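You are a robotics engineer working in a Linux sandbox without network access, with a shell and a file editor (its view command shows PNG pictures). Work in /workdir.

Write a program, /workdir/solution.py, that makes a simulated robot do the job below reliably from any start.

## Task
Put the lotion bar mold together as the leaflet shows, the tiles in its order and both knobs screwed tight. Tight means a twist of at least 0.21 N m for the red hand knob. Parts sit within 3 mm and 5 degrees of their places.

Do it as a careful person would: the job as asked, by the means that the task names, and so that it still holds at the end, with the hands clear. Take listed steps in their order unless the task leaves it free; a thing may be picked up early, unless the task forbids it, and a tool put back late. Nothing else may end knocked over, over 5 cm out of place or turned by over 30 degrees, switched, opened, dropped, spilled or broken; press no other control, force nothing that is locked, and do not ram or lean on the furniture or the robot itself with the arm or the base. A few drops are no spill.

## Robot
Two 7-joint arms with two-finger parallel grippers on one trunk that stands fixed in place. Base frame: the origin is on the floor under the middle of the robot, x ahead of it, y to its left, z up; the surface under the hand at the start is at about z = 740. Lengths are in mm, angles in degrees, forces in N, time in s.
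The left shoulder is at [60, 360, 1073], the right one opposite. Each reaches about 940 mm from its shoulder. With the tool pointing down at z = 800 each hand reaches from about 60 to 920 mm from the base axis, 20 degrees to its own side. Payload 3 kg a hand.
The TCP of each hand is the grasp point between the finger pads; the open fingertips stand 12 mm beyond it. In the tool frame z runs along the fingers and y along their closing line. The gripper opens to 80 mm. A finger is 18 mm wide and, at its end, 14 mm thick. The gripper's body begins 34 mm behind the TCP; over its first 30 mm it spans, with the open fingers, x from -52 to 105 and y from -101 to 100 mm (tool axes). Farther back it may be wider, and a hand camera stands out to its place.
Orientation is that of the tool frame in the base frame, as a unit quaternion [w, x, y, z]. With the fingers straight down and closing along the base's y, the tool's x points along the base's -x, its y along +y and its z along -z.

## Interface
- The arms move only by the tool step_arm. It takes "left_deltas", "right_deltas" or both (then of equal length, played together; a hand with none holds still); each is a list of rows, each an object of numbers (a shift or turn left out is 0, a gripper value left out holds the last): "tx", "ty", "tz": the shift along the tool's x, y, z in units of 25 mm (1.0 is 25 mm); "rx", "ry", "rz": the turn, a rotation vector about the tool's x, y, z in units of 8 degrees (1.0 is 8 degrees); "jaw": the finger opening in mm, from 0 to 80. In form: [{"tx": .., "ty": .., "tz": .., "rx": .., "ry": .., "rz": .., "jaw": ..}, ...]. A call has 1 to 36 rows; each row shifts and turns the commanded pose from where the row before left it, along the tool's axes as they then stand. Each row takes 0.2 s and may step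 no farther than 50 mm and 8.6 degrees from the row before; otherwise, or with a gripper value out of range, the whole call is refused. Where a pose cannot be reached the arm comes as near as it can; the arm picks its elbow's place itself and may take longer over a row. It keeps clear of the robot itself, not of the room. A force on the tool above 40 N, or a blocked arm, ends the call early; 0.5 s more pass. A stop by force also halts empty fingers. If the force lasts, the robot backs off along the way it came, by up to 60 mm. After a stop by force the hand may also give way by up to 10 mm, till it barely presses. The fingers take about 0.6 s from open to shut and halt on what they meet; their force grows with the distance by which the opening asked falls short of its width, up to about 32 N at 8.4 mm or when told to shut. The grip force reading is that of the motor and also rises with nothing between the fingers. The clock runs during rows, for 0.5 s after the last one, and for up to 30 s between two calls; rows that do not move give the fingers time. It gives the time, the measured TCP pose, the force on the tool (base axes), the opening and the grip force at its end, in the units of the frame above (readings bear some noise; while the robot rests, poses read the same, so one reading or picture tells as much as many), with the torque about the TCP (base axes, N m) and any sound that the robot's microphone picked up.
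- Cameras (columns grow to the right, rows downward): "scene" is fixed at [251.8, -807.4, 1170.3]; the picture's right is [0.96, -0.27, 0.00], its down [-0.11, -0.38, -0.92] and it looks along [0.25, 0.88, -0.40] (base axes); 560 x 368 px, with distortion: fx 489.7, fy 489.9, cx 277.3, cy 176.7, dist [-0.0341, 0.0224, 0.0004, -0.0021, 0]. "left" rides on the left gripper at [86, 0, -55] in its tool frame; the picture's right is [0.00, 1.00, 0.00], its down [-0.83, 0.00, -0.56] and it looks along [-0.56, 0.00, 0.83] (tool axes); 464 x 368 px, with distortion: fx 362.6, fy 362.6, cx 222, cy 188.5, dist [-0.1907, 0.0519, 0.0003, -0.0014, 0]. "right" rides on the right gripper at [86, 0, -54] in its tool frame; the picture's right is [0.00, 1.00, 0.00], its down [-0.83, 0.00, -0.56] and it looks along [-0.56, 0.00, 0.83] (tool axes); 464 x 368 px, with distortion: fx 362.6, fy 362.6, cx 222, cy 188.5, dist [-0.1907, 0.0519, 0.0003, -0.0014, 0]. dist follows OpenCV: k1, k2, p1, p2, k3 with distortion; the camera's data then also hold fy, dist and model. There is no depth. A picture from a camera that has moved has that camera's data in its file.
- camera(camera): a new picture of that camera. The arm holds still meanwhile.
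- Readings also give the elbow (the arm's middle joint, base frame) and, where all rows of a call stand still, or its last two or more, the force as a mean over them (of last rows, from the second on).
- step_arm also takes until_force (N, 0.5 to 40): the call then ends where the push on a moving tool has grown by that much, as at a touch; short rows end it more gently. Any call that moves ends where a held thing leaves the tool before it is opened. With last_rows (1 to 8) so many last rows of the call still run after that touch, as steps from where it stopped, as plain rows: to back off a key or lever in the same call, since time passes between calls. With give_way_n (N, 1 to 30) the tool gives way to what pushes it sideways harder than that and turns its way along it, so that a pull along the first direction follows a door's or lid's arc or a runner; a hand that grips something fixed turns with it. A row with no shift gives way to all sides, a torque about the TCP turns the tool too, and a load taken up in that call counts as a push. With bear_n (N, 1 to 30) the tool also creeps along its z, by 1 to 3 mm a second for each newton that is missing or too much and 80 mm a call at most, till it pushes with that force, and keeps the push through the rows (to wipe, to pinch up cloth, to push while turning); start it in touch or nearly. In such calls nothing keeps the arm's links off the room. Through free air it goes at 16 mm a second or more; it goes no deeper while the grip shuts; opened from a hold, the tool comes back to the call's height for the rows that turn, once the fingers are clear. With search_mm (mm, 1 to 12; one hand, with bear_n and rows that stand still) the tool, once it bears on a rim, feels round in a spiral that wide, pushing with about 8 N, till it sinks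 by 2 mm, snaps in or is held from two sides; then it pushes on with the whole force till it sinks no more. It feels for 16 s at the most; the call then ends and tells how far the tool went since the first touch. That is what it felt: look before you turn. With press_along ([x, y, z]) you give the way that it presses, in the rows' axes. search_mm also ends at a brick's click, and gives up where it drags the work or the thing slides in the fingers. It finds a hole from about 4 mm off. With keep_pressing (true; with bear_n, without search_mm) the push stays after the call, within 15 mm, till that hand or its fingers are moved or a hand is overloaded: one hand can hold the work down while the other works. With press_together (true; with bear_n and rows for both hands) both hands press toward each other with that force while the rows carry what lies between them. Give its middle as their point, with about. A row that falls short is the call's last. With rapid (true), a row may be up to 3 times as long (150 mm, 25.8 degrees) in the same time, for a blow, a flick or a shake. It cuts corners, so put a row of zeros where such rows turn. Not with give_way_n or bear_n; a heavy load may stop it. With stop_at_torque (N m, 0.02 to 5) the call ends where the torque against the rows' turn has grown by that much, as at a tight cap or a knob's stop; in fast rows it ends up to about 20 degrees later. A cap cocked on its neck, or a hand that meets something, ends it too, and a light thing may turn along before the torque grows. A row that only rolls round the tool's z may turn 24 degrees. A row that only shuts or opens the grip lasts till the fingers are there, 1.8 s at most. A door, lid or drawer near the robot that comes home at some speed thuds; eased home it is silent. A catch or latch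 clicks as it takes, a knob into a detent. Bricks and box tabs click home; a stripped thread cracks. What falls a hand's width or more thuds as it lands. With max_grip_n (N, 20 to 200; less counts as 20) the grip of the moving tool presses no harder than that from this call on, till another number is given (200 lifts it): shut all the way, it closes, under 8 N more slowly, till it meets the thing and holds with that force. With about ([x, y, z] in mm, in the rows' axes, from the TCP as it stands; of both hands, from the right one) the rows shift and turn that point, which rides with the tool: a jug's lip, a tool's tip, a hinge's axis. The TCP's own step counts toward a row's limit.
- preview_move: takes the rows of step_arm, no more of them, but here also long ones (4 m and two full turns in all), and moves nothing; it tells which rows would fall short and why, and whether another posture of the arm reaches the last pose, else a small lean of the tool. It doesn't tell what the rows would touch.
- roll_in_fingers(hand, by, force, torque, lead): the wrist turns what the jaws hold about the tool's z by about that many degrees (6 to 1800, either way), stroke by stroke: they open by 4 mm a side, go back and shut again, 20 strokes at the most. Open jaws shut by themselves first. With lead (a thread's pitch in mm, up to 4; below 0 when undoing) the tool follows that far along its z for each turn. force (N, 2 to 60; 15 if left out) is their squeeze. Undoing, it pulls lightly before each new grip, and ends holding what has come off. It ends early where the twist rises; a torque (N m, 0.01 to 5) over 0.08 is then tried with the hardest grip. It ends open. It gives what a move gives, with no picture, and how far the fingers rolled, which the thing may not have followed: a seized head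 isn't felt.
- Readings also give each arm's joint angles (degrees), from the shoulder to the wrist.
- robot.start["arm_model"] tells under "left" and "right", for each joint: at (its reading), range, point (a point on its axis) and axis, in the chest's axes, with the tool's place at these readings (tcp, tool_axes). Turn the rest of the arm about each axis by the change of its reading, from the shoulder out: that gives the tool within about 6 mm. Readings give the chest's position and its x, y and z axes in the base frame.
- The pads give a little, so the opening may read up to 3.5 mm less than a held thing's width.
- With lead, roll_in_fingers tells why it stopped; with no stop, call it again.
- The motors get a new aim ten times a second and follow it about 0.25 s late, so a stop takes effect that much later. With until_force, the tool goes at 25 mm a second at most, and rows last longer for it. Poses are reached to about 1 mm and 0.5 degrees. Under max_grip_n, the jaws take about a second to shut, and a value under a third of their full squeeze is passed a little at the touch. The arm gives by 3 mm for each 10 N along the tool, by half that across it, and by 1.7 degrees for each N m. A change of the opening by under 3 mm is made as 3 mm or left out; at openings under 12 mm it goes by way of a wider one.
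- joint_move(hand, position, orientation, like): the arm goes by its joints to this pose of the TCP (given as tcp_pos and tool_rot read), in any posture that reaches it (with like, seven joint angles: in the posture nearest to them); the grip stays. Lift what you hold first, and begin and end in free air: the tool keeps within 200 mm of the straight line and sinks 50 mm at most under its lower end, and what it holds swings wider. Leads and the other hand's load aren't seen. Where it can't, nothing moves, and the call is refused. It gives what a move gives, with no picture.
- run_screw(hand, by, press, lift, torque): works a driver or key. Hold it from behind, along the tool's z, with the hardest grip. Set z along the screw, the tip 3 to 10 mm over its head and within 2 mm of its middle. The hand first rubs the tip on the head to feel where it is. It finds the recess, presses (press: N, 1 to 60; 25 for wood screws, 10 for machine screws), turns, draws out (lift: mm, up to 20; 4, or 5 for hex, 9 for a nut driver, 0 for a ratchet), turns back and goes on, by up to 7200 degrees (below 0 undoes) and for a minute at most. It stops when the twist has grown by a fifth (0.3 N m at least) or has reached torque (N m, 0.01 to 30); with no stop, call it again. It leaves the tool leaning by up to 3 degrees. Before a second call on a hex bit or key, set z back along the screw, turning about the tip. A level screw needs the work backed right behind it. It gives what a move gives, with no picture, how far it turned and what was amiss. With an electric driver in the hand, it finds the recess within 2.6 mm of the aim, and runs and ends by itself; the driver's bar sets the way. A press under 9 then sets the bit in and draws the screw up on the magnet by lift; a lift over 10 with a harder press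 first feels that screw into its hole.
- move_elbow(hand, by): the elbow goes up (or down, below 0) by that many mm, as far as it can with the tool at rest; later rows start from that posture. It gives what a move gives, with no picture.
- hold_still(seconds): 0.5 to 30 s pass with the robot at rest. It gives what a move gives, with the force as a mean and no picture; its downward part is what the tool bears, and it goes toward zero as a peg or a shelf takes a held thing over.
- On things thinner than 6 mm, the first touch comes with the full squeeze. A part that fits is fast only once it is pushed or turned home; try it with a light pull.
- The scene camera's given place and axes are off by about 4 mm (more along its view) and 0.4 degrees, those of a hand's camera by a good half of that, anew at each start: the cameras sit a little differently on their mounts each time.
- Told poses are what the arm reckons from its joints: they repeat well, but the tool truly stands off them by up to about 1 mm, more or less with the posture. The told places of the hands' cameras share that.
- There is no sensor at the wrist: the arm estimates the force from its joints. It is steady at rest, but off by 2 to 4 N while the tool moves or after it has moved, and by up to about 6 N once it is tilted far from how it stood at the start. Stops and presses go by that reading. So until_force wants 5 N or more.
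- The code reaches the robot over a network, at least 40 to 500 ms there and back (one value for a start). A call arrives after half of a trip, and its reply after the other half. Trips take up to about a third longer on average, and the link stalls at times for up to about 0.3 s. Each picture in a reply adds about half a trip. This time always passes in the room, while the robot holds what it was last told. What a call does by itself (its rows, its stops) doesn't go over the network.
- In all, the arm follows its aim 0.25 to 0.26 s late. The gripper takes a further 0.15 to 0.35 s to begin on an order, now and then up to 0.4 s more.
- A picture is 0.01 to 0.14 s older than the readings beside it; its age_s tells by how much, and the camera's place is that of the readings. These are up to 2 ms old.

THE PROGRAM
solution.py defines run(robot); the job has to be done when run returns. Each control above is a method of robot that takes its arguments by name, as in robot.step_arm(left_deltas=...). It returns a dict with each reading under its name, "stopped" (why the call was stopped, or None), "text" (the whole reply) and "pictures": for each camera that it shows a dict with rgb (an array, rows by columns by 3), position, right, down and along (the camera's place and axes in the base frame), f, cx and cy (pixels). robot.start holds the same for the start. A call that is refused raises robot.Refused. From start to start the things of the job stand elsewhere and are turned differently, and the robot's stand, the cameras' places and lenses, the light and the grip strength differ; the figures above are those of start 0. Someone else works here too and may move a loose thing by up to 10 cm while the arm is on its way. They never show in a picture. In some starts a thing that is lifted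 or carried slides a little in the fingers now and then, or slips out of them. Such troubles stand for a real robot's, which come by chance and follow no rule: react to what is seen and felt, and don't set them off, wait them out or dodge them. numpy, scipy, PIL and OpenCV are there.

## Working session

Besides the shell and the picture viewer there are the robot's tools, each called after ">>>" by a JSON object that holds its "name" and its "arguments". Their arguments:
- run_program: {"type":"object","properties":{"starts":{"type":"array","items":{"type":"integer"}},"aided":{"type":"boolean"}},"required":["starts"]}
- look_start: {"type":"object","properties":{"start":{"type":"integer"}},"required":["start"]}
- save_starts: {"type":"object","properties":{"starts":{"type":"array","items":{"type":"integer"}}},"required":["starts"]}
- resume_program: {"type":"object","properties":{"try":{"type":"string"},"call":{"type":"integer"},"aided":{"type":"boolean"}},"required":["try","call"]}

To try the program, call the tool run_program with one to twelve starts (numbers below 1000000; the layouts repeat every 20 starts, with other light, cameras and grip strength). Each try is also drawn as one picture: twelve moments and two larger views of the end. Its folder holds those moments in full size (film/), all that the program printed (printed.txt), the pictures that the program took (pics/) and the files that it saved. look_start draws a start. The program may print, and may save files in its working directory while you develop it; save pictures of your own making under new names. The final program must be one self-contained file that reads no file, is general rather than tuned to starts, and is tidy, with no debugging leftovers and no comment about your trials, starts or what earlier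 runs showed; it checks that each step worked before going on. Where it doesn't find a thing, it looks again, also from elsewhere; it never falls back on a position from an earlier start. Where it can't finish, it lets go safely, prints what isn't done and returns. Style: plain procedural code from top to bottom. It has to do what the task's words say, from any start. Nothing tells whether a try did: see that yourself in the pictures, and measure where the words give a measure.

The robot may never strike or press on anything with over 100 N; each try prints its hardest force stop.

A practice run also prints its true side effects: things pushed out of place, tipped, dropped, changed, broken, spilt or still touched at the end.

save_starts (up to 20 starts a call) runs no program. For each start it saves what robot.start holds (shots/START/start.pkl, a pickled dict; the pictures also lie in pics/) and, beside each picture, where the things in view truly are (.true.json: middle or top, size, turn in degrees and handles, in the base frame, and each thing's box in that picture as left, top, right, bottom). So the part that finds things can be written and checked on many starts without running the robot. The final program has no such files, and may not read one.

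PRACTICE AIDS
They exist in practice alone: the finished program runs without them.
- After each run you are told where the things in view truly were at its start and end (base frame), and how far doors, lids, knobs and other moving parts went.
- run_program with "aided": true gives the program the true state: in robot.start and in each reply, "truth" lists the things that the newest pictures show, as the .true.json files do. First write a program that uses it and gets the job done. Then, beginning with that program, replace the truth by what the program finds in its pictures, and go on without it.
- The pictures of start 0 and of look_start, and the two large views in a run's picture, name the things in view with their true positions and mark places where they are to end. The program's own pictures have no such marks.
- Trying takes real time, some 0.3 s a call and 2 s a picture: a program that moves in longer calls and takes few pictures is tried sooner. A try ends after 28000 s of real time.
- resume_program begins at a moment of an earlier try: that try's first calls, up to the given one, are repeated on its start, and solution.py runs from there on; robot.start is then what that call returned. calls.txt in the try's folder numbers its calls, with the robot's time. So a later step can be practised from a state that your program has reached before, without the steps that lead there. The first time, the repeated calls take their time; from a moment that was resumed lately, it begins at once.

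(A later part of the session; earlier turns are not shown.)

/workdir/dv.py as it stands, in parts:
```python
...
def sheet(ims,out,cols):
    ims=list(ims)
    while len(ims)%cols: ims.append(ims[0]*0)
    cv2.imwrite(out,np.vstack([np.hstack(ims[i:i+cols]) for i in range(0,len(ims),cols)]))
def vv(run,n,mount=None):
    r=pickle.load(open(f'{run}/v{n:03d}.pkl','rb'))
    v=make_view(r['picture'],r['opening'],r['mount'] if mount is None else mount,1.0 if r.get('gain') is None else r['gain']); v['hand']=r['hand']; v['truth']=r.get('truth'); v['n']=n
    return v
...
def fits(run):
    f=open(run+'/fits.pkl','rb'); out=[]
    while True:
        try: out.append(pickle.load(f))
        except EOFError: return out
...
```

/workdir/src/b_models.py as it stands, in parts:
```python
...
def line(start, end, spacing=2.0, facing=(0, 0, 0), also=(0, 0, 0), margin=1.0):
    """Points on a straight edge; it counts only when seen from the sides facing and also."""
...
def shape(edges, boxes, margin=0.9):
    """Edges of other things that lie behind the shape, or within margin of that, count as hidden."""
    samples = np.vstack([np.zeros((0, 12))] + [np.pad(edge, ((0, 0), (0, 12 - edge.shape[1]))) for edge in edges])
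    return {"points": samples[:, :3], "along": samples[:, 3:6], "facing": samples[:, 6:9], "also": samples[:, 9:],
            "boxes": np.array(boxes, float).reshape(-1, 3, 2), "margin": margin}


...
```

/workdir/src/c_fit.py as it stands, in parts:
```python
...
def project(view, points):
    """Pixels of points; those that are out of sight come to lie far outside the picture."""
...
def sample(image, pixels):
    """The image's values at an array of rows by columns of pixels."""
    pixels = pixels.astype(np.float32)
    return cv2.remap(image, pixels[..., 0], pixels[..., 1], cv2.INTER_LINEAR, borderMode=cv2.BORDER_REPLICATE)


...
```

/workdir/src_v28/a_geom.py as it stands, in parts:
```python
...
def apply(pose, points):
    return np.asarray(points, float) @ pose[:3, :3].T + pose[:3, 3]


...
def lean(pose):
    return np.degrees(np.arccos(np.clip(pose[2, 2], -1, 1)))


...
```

View /workdir/tmp/a.png

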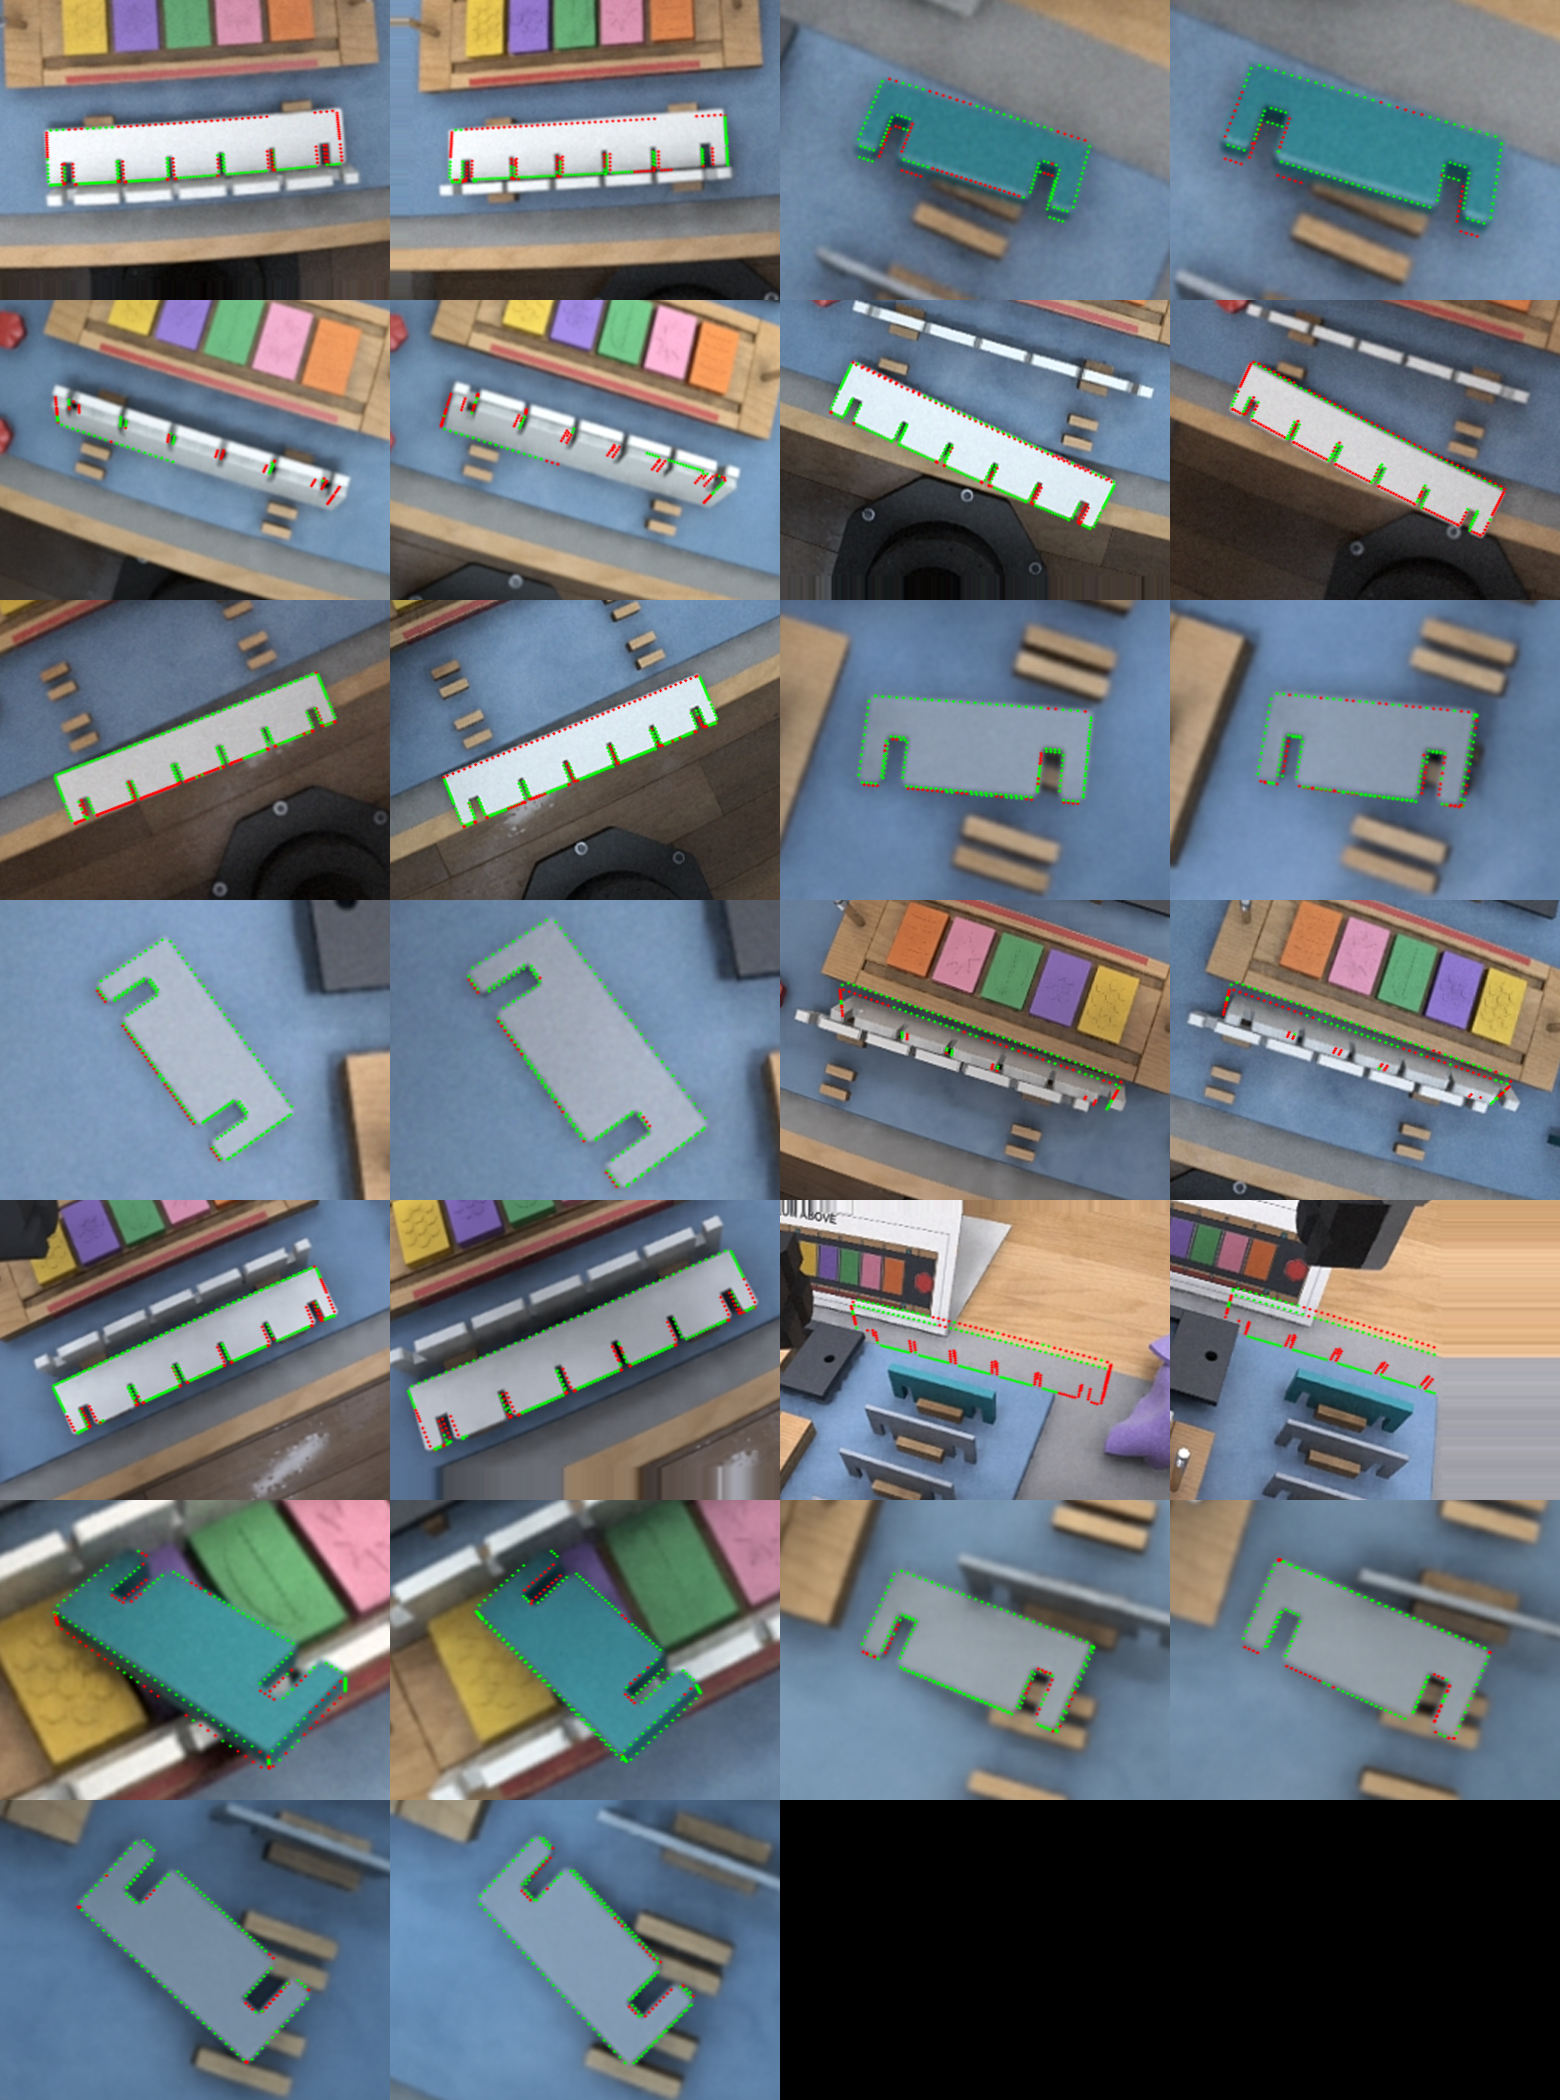

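```bash
cd /workdir && python - <<'E'
from dv import *
ims=[]
run='runs/029_start1003'
c=[(ns,p,s) for ns,k,g,(p,s),o,kw in fits(run) if k=='wall' and p[2,3]>300 and 70<lean(p)<110 and len(ns)<=2]
print([(ns,round(s,2)) for ns,p,s in c][:12])
for ns,p,s in c[:3]:
  for n in ns[-1:]:
    v=vv(run,n)
    face=4*np.sign(p[2,1])
    X,Z=np.meshgrid(np.arange(-124,124,0.14),np.arange(50,-6,-0.14))
    P=apply(p,np.stack([X,0*X+face,Z],-1))
    im=sample(v['rgb'],project(v,P))[:,:,::-1].astype(np.uint8).copy()
    for x in (-118,-106.3,-97.7,-62.3,-57.7,-22.3,-17.7,118): cv2.line(im,(int((x+124)/.14),0),(int((x+124)/.14),30),(0,0,255),1)
    for z in (0,25,44): cv2.line(im,(0,int((50-z)/.14)),(im.shape[1],int((50-z)/.14)),(0,0,255),1)
    ims.append(im)
sheet(ims,'tmp/a.png',1)
E
```

```text
[([72, 73], 0.75), ([80], 0.71), ([80, 81], 0.79), ([94, 95], 0.64), ([108, 109], 0.68), ([122, 123], 0.72), ([136, 137], 0.7), ([150, 151], 0.69), ([164, 165], 0.71), ([178, 179], 0.68), ([192, 193], 0.65), ([206, 207], 0.69)]
```

View /workdir/tmp/a.png

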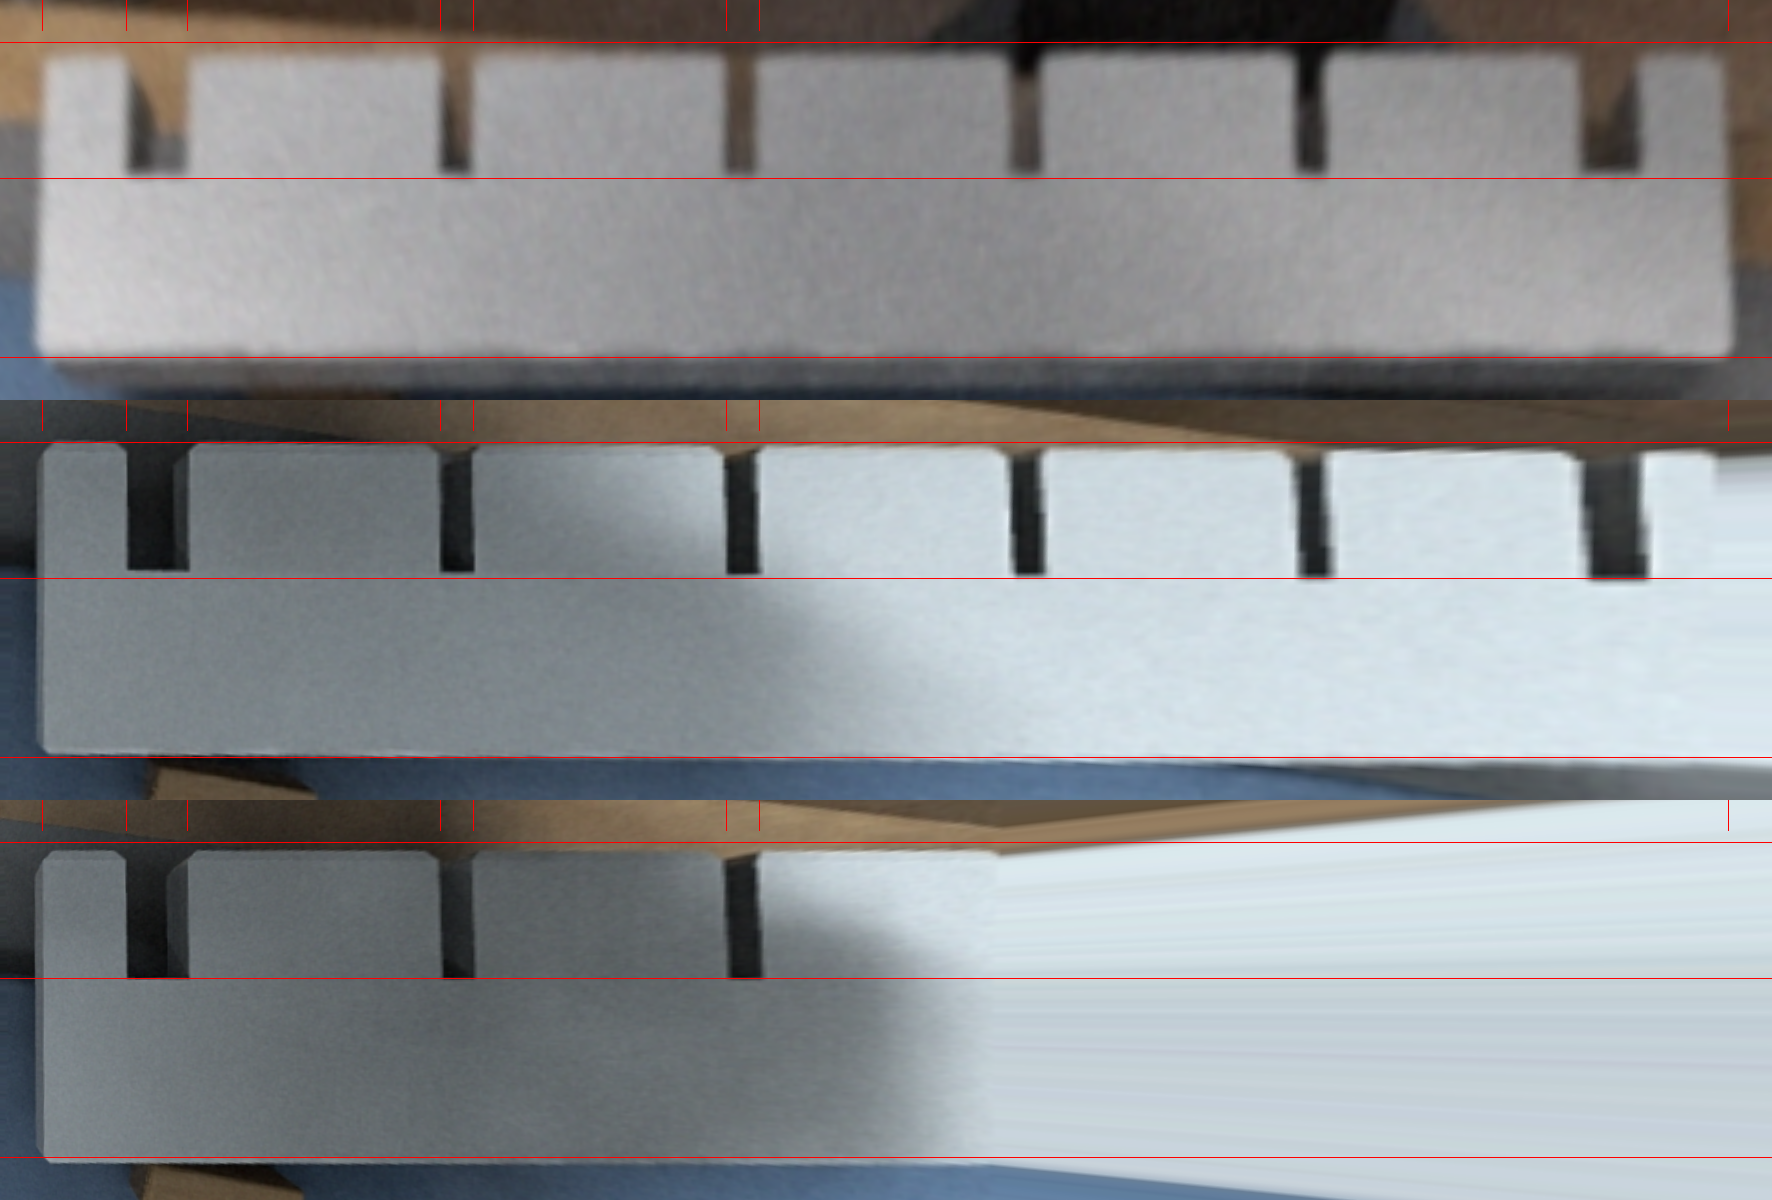

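```bash
cd /workdir && wc -l src/* && cat build.sh
```

```text
   75 src/a_geom.py
  187 src/b_models.py
  186 src/c_fit.py
  222 src/d_find.py
   71 src/e_arm.py
  146 src/f_room.py
  152 src/g_grip.py
  308 src/h_measure.py
  344 src/i_job.py
 1691 total
#!/bin/bash
# usage: build.sh [extra files]  -> solution.py
cd /workdir; cat src/[a-z]_*.py "$@" > solution.py
```

```bash
cd /workdir && cat src/a_geom* src/b_models*
```

```text
"""Puts the lotion bar mold together: tiles, walls, ends, dividers, clamp frame, knobs.

Lengths are in mm and angles in degrees. A pose is a 4 x 4 matrix. Every part is
found by its colour, and measured by fitting its edges to the hand cameras' pictures.
"""
import itertools

import cv2
import numpy as np
from scipy import ndimage
from scipy.spatial.transform import Rotation


# ---------------------------------------------------------------- poses

def shift(x=0.0, y=0.0, z=0.0):
    pose = np.eye(4)
    pose[:3, 3] = x, y, z
    return pose


def turn(x=0.0, y=0.0, z=0.0):
    """The pose that turns by this rotation vector."""
    pose = np.eye(4)
    pose[:3, :3] = Rotation.from_rotvec([x, y, z], degrees=True).as_matrix()
    return pose


def inverse(pose):
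    back = np.eye(4)
    back[:3, :3] = pose[:3, :3].T
    back[:3, 3] = -pose[:3, :3].T @ pose[:3, 3]
    return back


def apply(pose, points):
    return np.asarray(points, float) @ pose[:3, :3].T + pose[:3, 3]


def rotation_vector(pose):
    return Rotation.from_matrix(pose[:3, :3]).as_rotvec(degrees=True)


def difference(pose, other):
    """Shift and turn that lead from other to pose, in base axes."""
    return np.r_[pose[:3, 3] - other[:3, 3], rotation_vector(pose @ inverse(other))]


def nudged(pose, step):
    """The pose shifted and turned about its own origin, in base axes."""
    moved = turn(*step[3:]) @ pose
    moved[:3, 3] = pose[:3, 3] + step[:3]
    return moved


def heading(pose):
    return np.degrees(np.arctan2(pose[1, 0], pose[0, 0]))


def lean(pose):
    return np.degrees(np.arccos(np.clip(pose[2, 2], -1, 1)))


def wrapped(angle, period=360.0):
    return (angle + period / 2) % period - period / 2


def flat_pose(x, y, z, yaw):
    return shift(x, y, z) @ turn(z=yaw)


def length(vector):
    return float(np.linalg.norm(vector))


# ---------------------------------------------------------------- the parts' shapes
# A shape holds points on its edges, the edges' directions, and boxes that fill it.
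# Its origin is the middle of its underside, its x runs along its length.

BASE_TOP = 20.0
STUD_AT, STUD_TOP = 133.0, 79.0
PITCH = 40.0
WALL_AT, WALL_FOOT, WALL_HEIGHT = 32.0, 14.0, 44.0
END_AT = 102.0
PLATE_HEIGHT = 38.0
MOLD_TOP = BASE_TOP + PLATE_HEIGHT
FRAME_THICK, WINDOW = 8.0, (200, 54)
TILE_THICK = 12.0
FINGERTIP = 12.0
# length, thickness and height of the parts that stand on edge
PLATES = {"wall": (236, 8, WALL_HEIGHT), "end": (92, 8, PLATE_HEIGHT), "divider": (92, 4, PLATE_HEIGHT)}
MIDDLE = {"tile": (0, 0, 6), "knob": (0, 0, 11), "wall": (0, 0, 22), "end": (0, 0, 19), "divider": (0, 0, 19),
          "frame": (0, 0, 4)}


def line(start, end, spacing=2.0, facing=(0, 0, 0), also=(0, 0, 0), margin=1.0):
    """Points on a straight edge; it counts only when seen from the sides facing and also."""
    start, end = np.array(start, float), np.array(end, float)
    size = length(end - start)
    along = (end - start) / size
    count = max(1, int(round((size - 2 * margin) / spacing)))
    steps = margin + (np.arange(count) + 0.5) * (size - 2 * margin) / count
    return np.c_[start + steps[:, None] * along, np.tile(np.r_[along, facing, also], (count, 1))]


def outline(corners, spacing=2.0):
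    return [line(a, b, spacing) for a, b in zip(corners, corners[1:] + corners[:1])]


def rectangle(x0, x1, y0, y1, z, spacing=2.0):
    return outline([(x0, y0, z), (x1, y0, z), (x1, y1, z), (x0, y1, z)], spacing)


def bevelled(x0, x1, y0, y1, z, bevel, spacing=2.0):
    """The outline of a top with bevelled edges: a bevel's foot where it is seen, else its head."""
    edges = []
    for inset, height, side in ((0, z - bevel, 1), (bevel, z, -1)):
        a, b, c, d = x0 + inset, x1 - inset, y0 + inset, y1 - inset
        edges += [line((a, y, height), (b, y, height), spacing, (0, side * s, side)) for y, s in ((c, -1), (d, 1))]
        edges += [line((x, c, height), (x, d, height), spacing / 2, (side * s, 0, side)) for x, s in ((a, -1), (b, 1))]
    return edges


def uprights(x0, x1, y0, y1, z0, z1, spacing=2.0):
    return [line((x, y, z0), (x, y, z1), spacing) for x in (x0, x1) for y in (y0, y1)]


def circle(x, y, z, radius, count):
    a = np.arange(count) * 2 * np.pi / count
    return [np.c_[x + radius * np.cos(a), y + radius * np.sin(a), z + 0 * a, -np.sin(a), np.cos(a), 0 * a]]


def column(x, radius, lobes, low, high):
    """The upright outlines, the lower rim and the upper rim of a round body with six lobes of that size."""
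    a, up = np.arange(60) * np.pi / 30, np.array([0, 0, 1.0])
    rim = (radius + lobes * np.cos(6 * a))[:, None] * np.c_[np.cos(a), np.sin(a), 0 * a] + (x, 0, 0)
    along = np.roll(rim, -1, 0) - np.roll(rim, 1, 0)
    along /= np.linalg.norm(along, axis=1)[:, None]
    out = np.cross(along, up)
    sides = [line(point + low * up, point + high * up, 2.0, side * before, -side * after) for side in (-1, 1)
             for point, before, after in zip(rim, out + np.roll(out, 1, 0), out + np.roll(out, -1, 0))]
    rims = [[np.c_[rim + z * up, along, out], np.c_[rim + z * up, along, way + 0.4 * out, -out]]
            for z, way in ((low, -up), (high, up))]
    return sides, *rims


def lattice(boxes, inset):
    """Points about 4 mm apart, fewer in large boxes, that fill the boxes up to inset from their faces."""
    points = [np.zeros((0, 3))]
    for box in boxes:
        axes = [np.linspace(low + inset, high - inset, int(min(60, 2 + (high - low) // 4.5))) for low, high in box]
        points.append(np.stack(np.meshgrid(*axes), -1).reshape(-1, 3))
    return np.vstack(points)


def shape(edges, boxes, margin=0.9):
    """Edges of other things that lie behind the shape, or within margin of that, count as hidden."""
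    samples = np.vstack([np.zeros((0, 12))] + [np.pad(edge, ((0, 0), (0, 12 - edge.shape[1]))) for edge in edges])
    return {"points": samples[:, :3], "along": samples[:, 3:6], "facing": samples[:, 6:9], "also": samples[:, 9:],
            "boxes": np.array(boxes, float).reshape(-1, 3, 2), "margin": margin}


def base_shape():
    edges = rectangle(-150.1, 150.1, -50.1, 50.1, BASE_TOP, 3) + [line((-100, -43, BASE_TOP), (100, -43, BASE_TOP), 3)]
    for i in range(-2, 3):
        edges += bevelled(i * PITCH - 7.1, i * PITCH + 7.1, -18.1, 18.1, BASE_TOP + 5, 2.0)
    boxes = [(-150, 150, -50, 50, 0, BASE_TOP)]
    for x in (-STUD_AT, STUD_AT):
        edges += column(x, 4, 0, MOLD_TOP, STUD_TOP - 1)[0]
        boxes += [(x - a, x + a, -b, b, BASE_TOP, STUD_TOP) for a, b in ((3.5, 1.9), (1.9, 3.5))]
    return shape(edges, boxes)


def tile_shape():
    """A tile's edges are rounded, so they count only where they make its outline."""
    half, middle, edges = np.array([27, 17, TILE_THICK / 2]) - 0.2, np.array([0, 0, TILE_THICK / 2]), []
    for (first, second, along), a, b in itertools.product(itertools.permutations(np.eye(3)), (-1, 1), (-1, 1)):
        centre = middle + half * (a * first + b * second)
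        edges.append(line(centre - half * along, centre + half * along, 2.0, a * first, -b * second))
    return shape(edges, [np.c_[middle - half, middle + half].ravel()])


def wall_shape():
    ends = [-118, -106.3, -97.7, -62.3, -57.7, -22.3, -17.7]
    ends += [-x for x in reversed(ends)]
    top = WALL_HEIGHT - 1
    edges, boxes = rectangle(-118, 118, -4, 4, 0, 5), [(-118, 118, -4, 4, 0, 25)]
    for x0, x1 in zip(ends[::2], ends[1::2]):
        edges += bevelled(x0, x1, -4, 4, WALL_HEIGHT, 1.0, 2.5) + uprights(x0, x1, -4, 4, 25, top, 3)
        boxes.append((x0, x1, -4, 4, 25, top))
    return shape(edges + uprights(-118, 118, -4, 4, 0, 25), boxes)


def plate_shape(thickness):
    """Seen end on, only the short edges tell where a plate is along its length, so they get many points."""
    half = thickness / 2
    edges = [line((-46, y, PLATE_HEIGHT), (46, y, PLATE_HEIGHT), 3) for y in (-half, half)]
    for side, (x, z, seen) in itertools.product((-1, 1), ((46, 1, 1), (46, PLATE_HEIGHT - 0.7, 1), (45.3, PLATE_HEIGHT, -1))):
        edges.append(line((side * x, -half, z), (side * x, half, z), thickness / 20, (side * seen, 0, seen), margin=0.7))
    edges += uprights(-46, 46, -half, half, 1, PLATE_HEIGHT, 3)
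    boxes = [(-46, 46, -half, half, 21, PLATE_HEIGHT)]
    for x0, x1 in ((-46, -36.5), (-27.5, 27.5), (36.5, 46)):
        edges += [line((x0, y, 0.5), (x1, y, 0.5)) for y in (-half, half)]
        boxes.append((x0, x1, -half, half, 0.5, 21))
    for x0, x1 in ((-36.5, -27.5), (27.5, 36.5)):
        edges += uprights(x0, x1, -half, half, 2, 21)
        edges += [line((x0, y, 21), (x1, y, 21)) for y in (-half, half)]
    return shape(edges, boxes)


def frame_shape():
    edges = rectangle(-148, 148, -39, 39, FRAME_THICK, 3) + rectangle(-148, 148, -39, 39, 0, 3)
    edges += rectangle(-100, 100, -27, 27, FRAME_THICK, 3) + rectangle(-100, 100, -27, 27, 0, 3)
    for x in (-STUD_AT, STUD_AT):
        edges += circle(x, 0, FRAME_THICK, 4.5, 20)
    boxes = [(-148, -100, -39, 39), (100, 148, -39, 39), (-100, 100, -39, -27), (-100, 100, 27, 39)]
    return shape(edges, [box + (0, FRAME_THICK) for box in boxes])


def knob_shape():
    boss, foot, _ = column(0, 8.9, 0, 0, 6)
    edges = sum(column(0, 15.45, 0.88, 7.4, 17.4), []) + boss + [rim[::2] for rim in foot]
    head = [(-x, x, -y, y, 7.7, 17.1) for x, y in ((14.2, 4), (12, 8), (7.8, 11.8), (3, 13.9))]
    return shape(edges, head + [(-6.2, 6.2, -6.2, 6.2, 0.3, 7.7)])


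def joined(pairs):
    """One shape out of (shape, pose) pairs."""
    edges = [np.hstack([apply(pose, form["points"])] + [form[key] @ pose[:3, :3].T for key in ("along", "facing", "also")])
             for form, pose in pairs]
    corners = [apply(pose, list(itertools.product(*box))) for form, pose in pairs for box in form["boxes"]]
    return shape(edges, [np.c_[points.min(0), points.max(0)] for points in corners])


def finger_shape(opening):
    """Both fingers in the tool frame."""
    half = opening / 2
    boxes = []
    for side in (-1, 1):
        boxes.append((-10, 10, *sorted((side * (half + 1.4), side * (half + 16))), -9, 12.5))
        boxes.append((-12, 12, *sorted((side * (half + 4), side * (half + 28))), -34, -3))
    return shape([], boxes)


def finger_marks(opening):
    """Edges on the fingers' sides that face the camera, in the tool frame."""
    marks = (((9.15, -6), (9.1, 8)), ((14.15, -6), (14.05, 8)), ((0, 8.5), (13, 8.5)), ((0, -6.5), (9, -6.5)),
             ((7.6, -7), (0.3, -14.4)))
    return shape([line((9, side * (opening / 2 + y0), z0), (9, side * (opening / 2 + y1), z1), 0.6)
                  for side in (-1, 1) for (y0, z0), (y1, z1) in marks], [])


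SHAPES = {"base": base_shape(), "tile": tile_shape(), "wall": wall_shape(), "end": plate_shape(8.0),
          "divider": plate_shape(4.0), "frame": frame_shape(), "knob": knob_shape(),
          "board": shape([], [(-330, 330, -161, 161, -10, 0)], -1.5), "leaflet": shape([], [(-220, 220, 0, 315, -120, 0)]),
          "frame stand": shape([], [(x - 6, x + 6, -46, 46, -12, 0) for x in (-80, 80)]),
          "wall stand": shape([], [(x - 14, x + 14, -13, 13, 0, 10) for x in (-75, 75)]),
          "end stand": shape([], [(-22, 22, -13, 13, 0, 10)]), "divider stand": shape([], [(-22, 22, -11, 11, 0, 10)])}
for form in SHAPES.values():
    form["inner"] = lattice(form["boxes"], 1.5)
```

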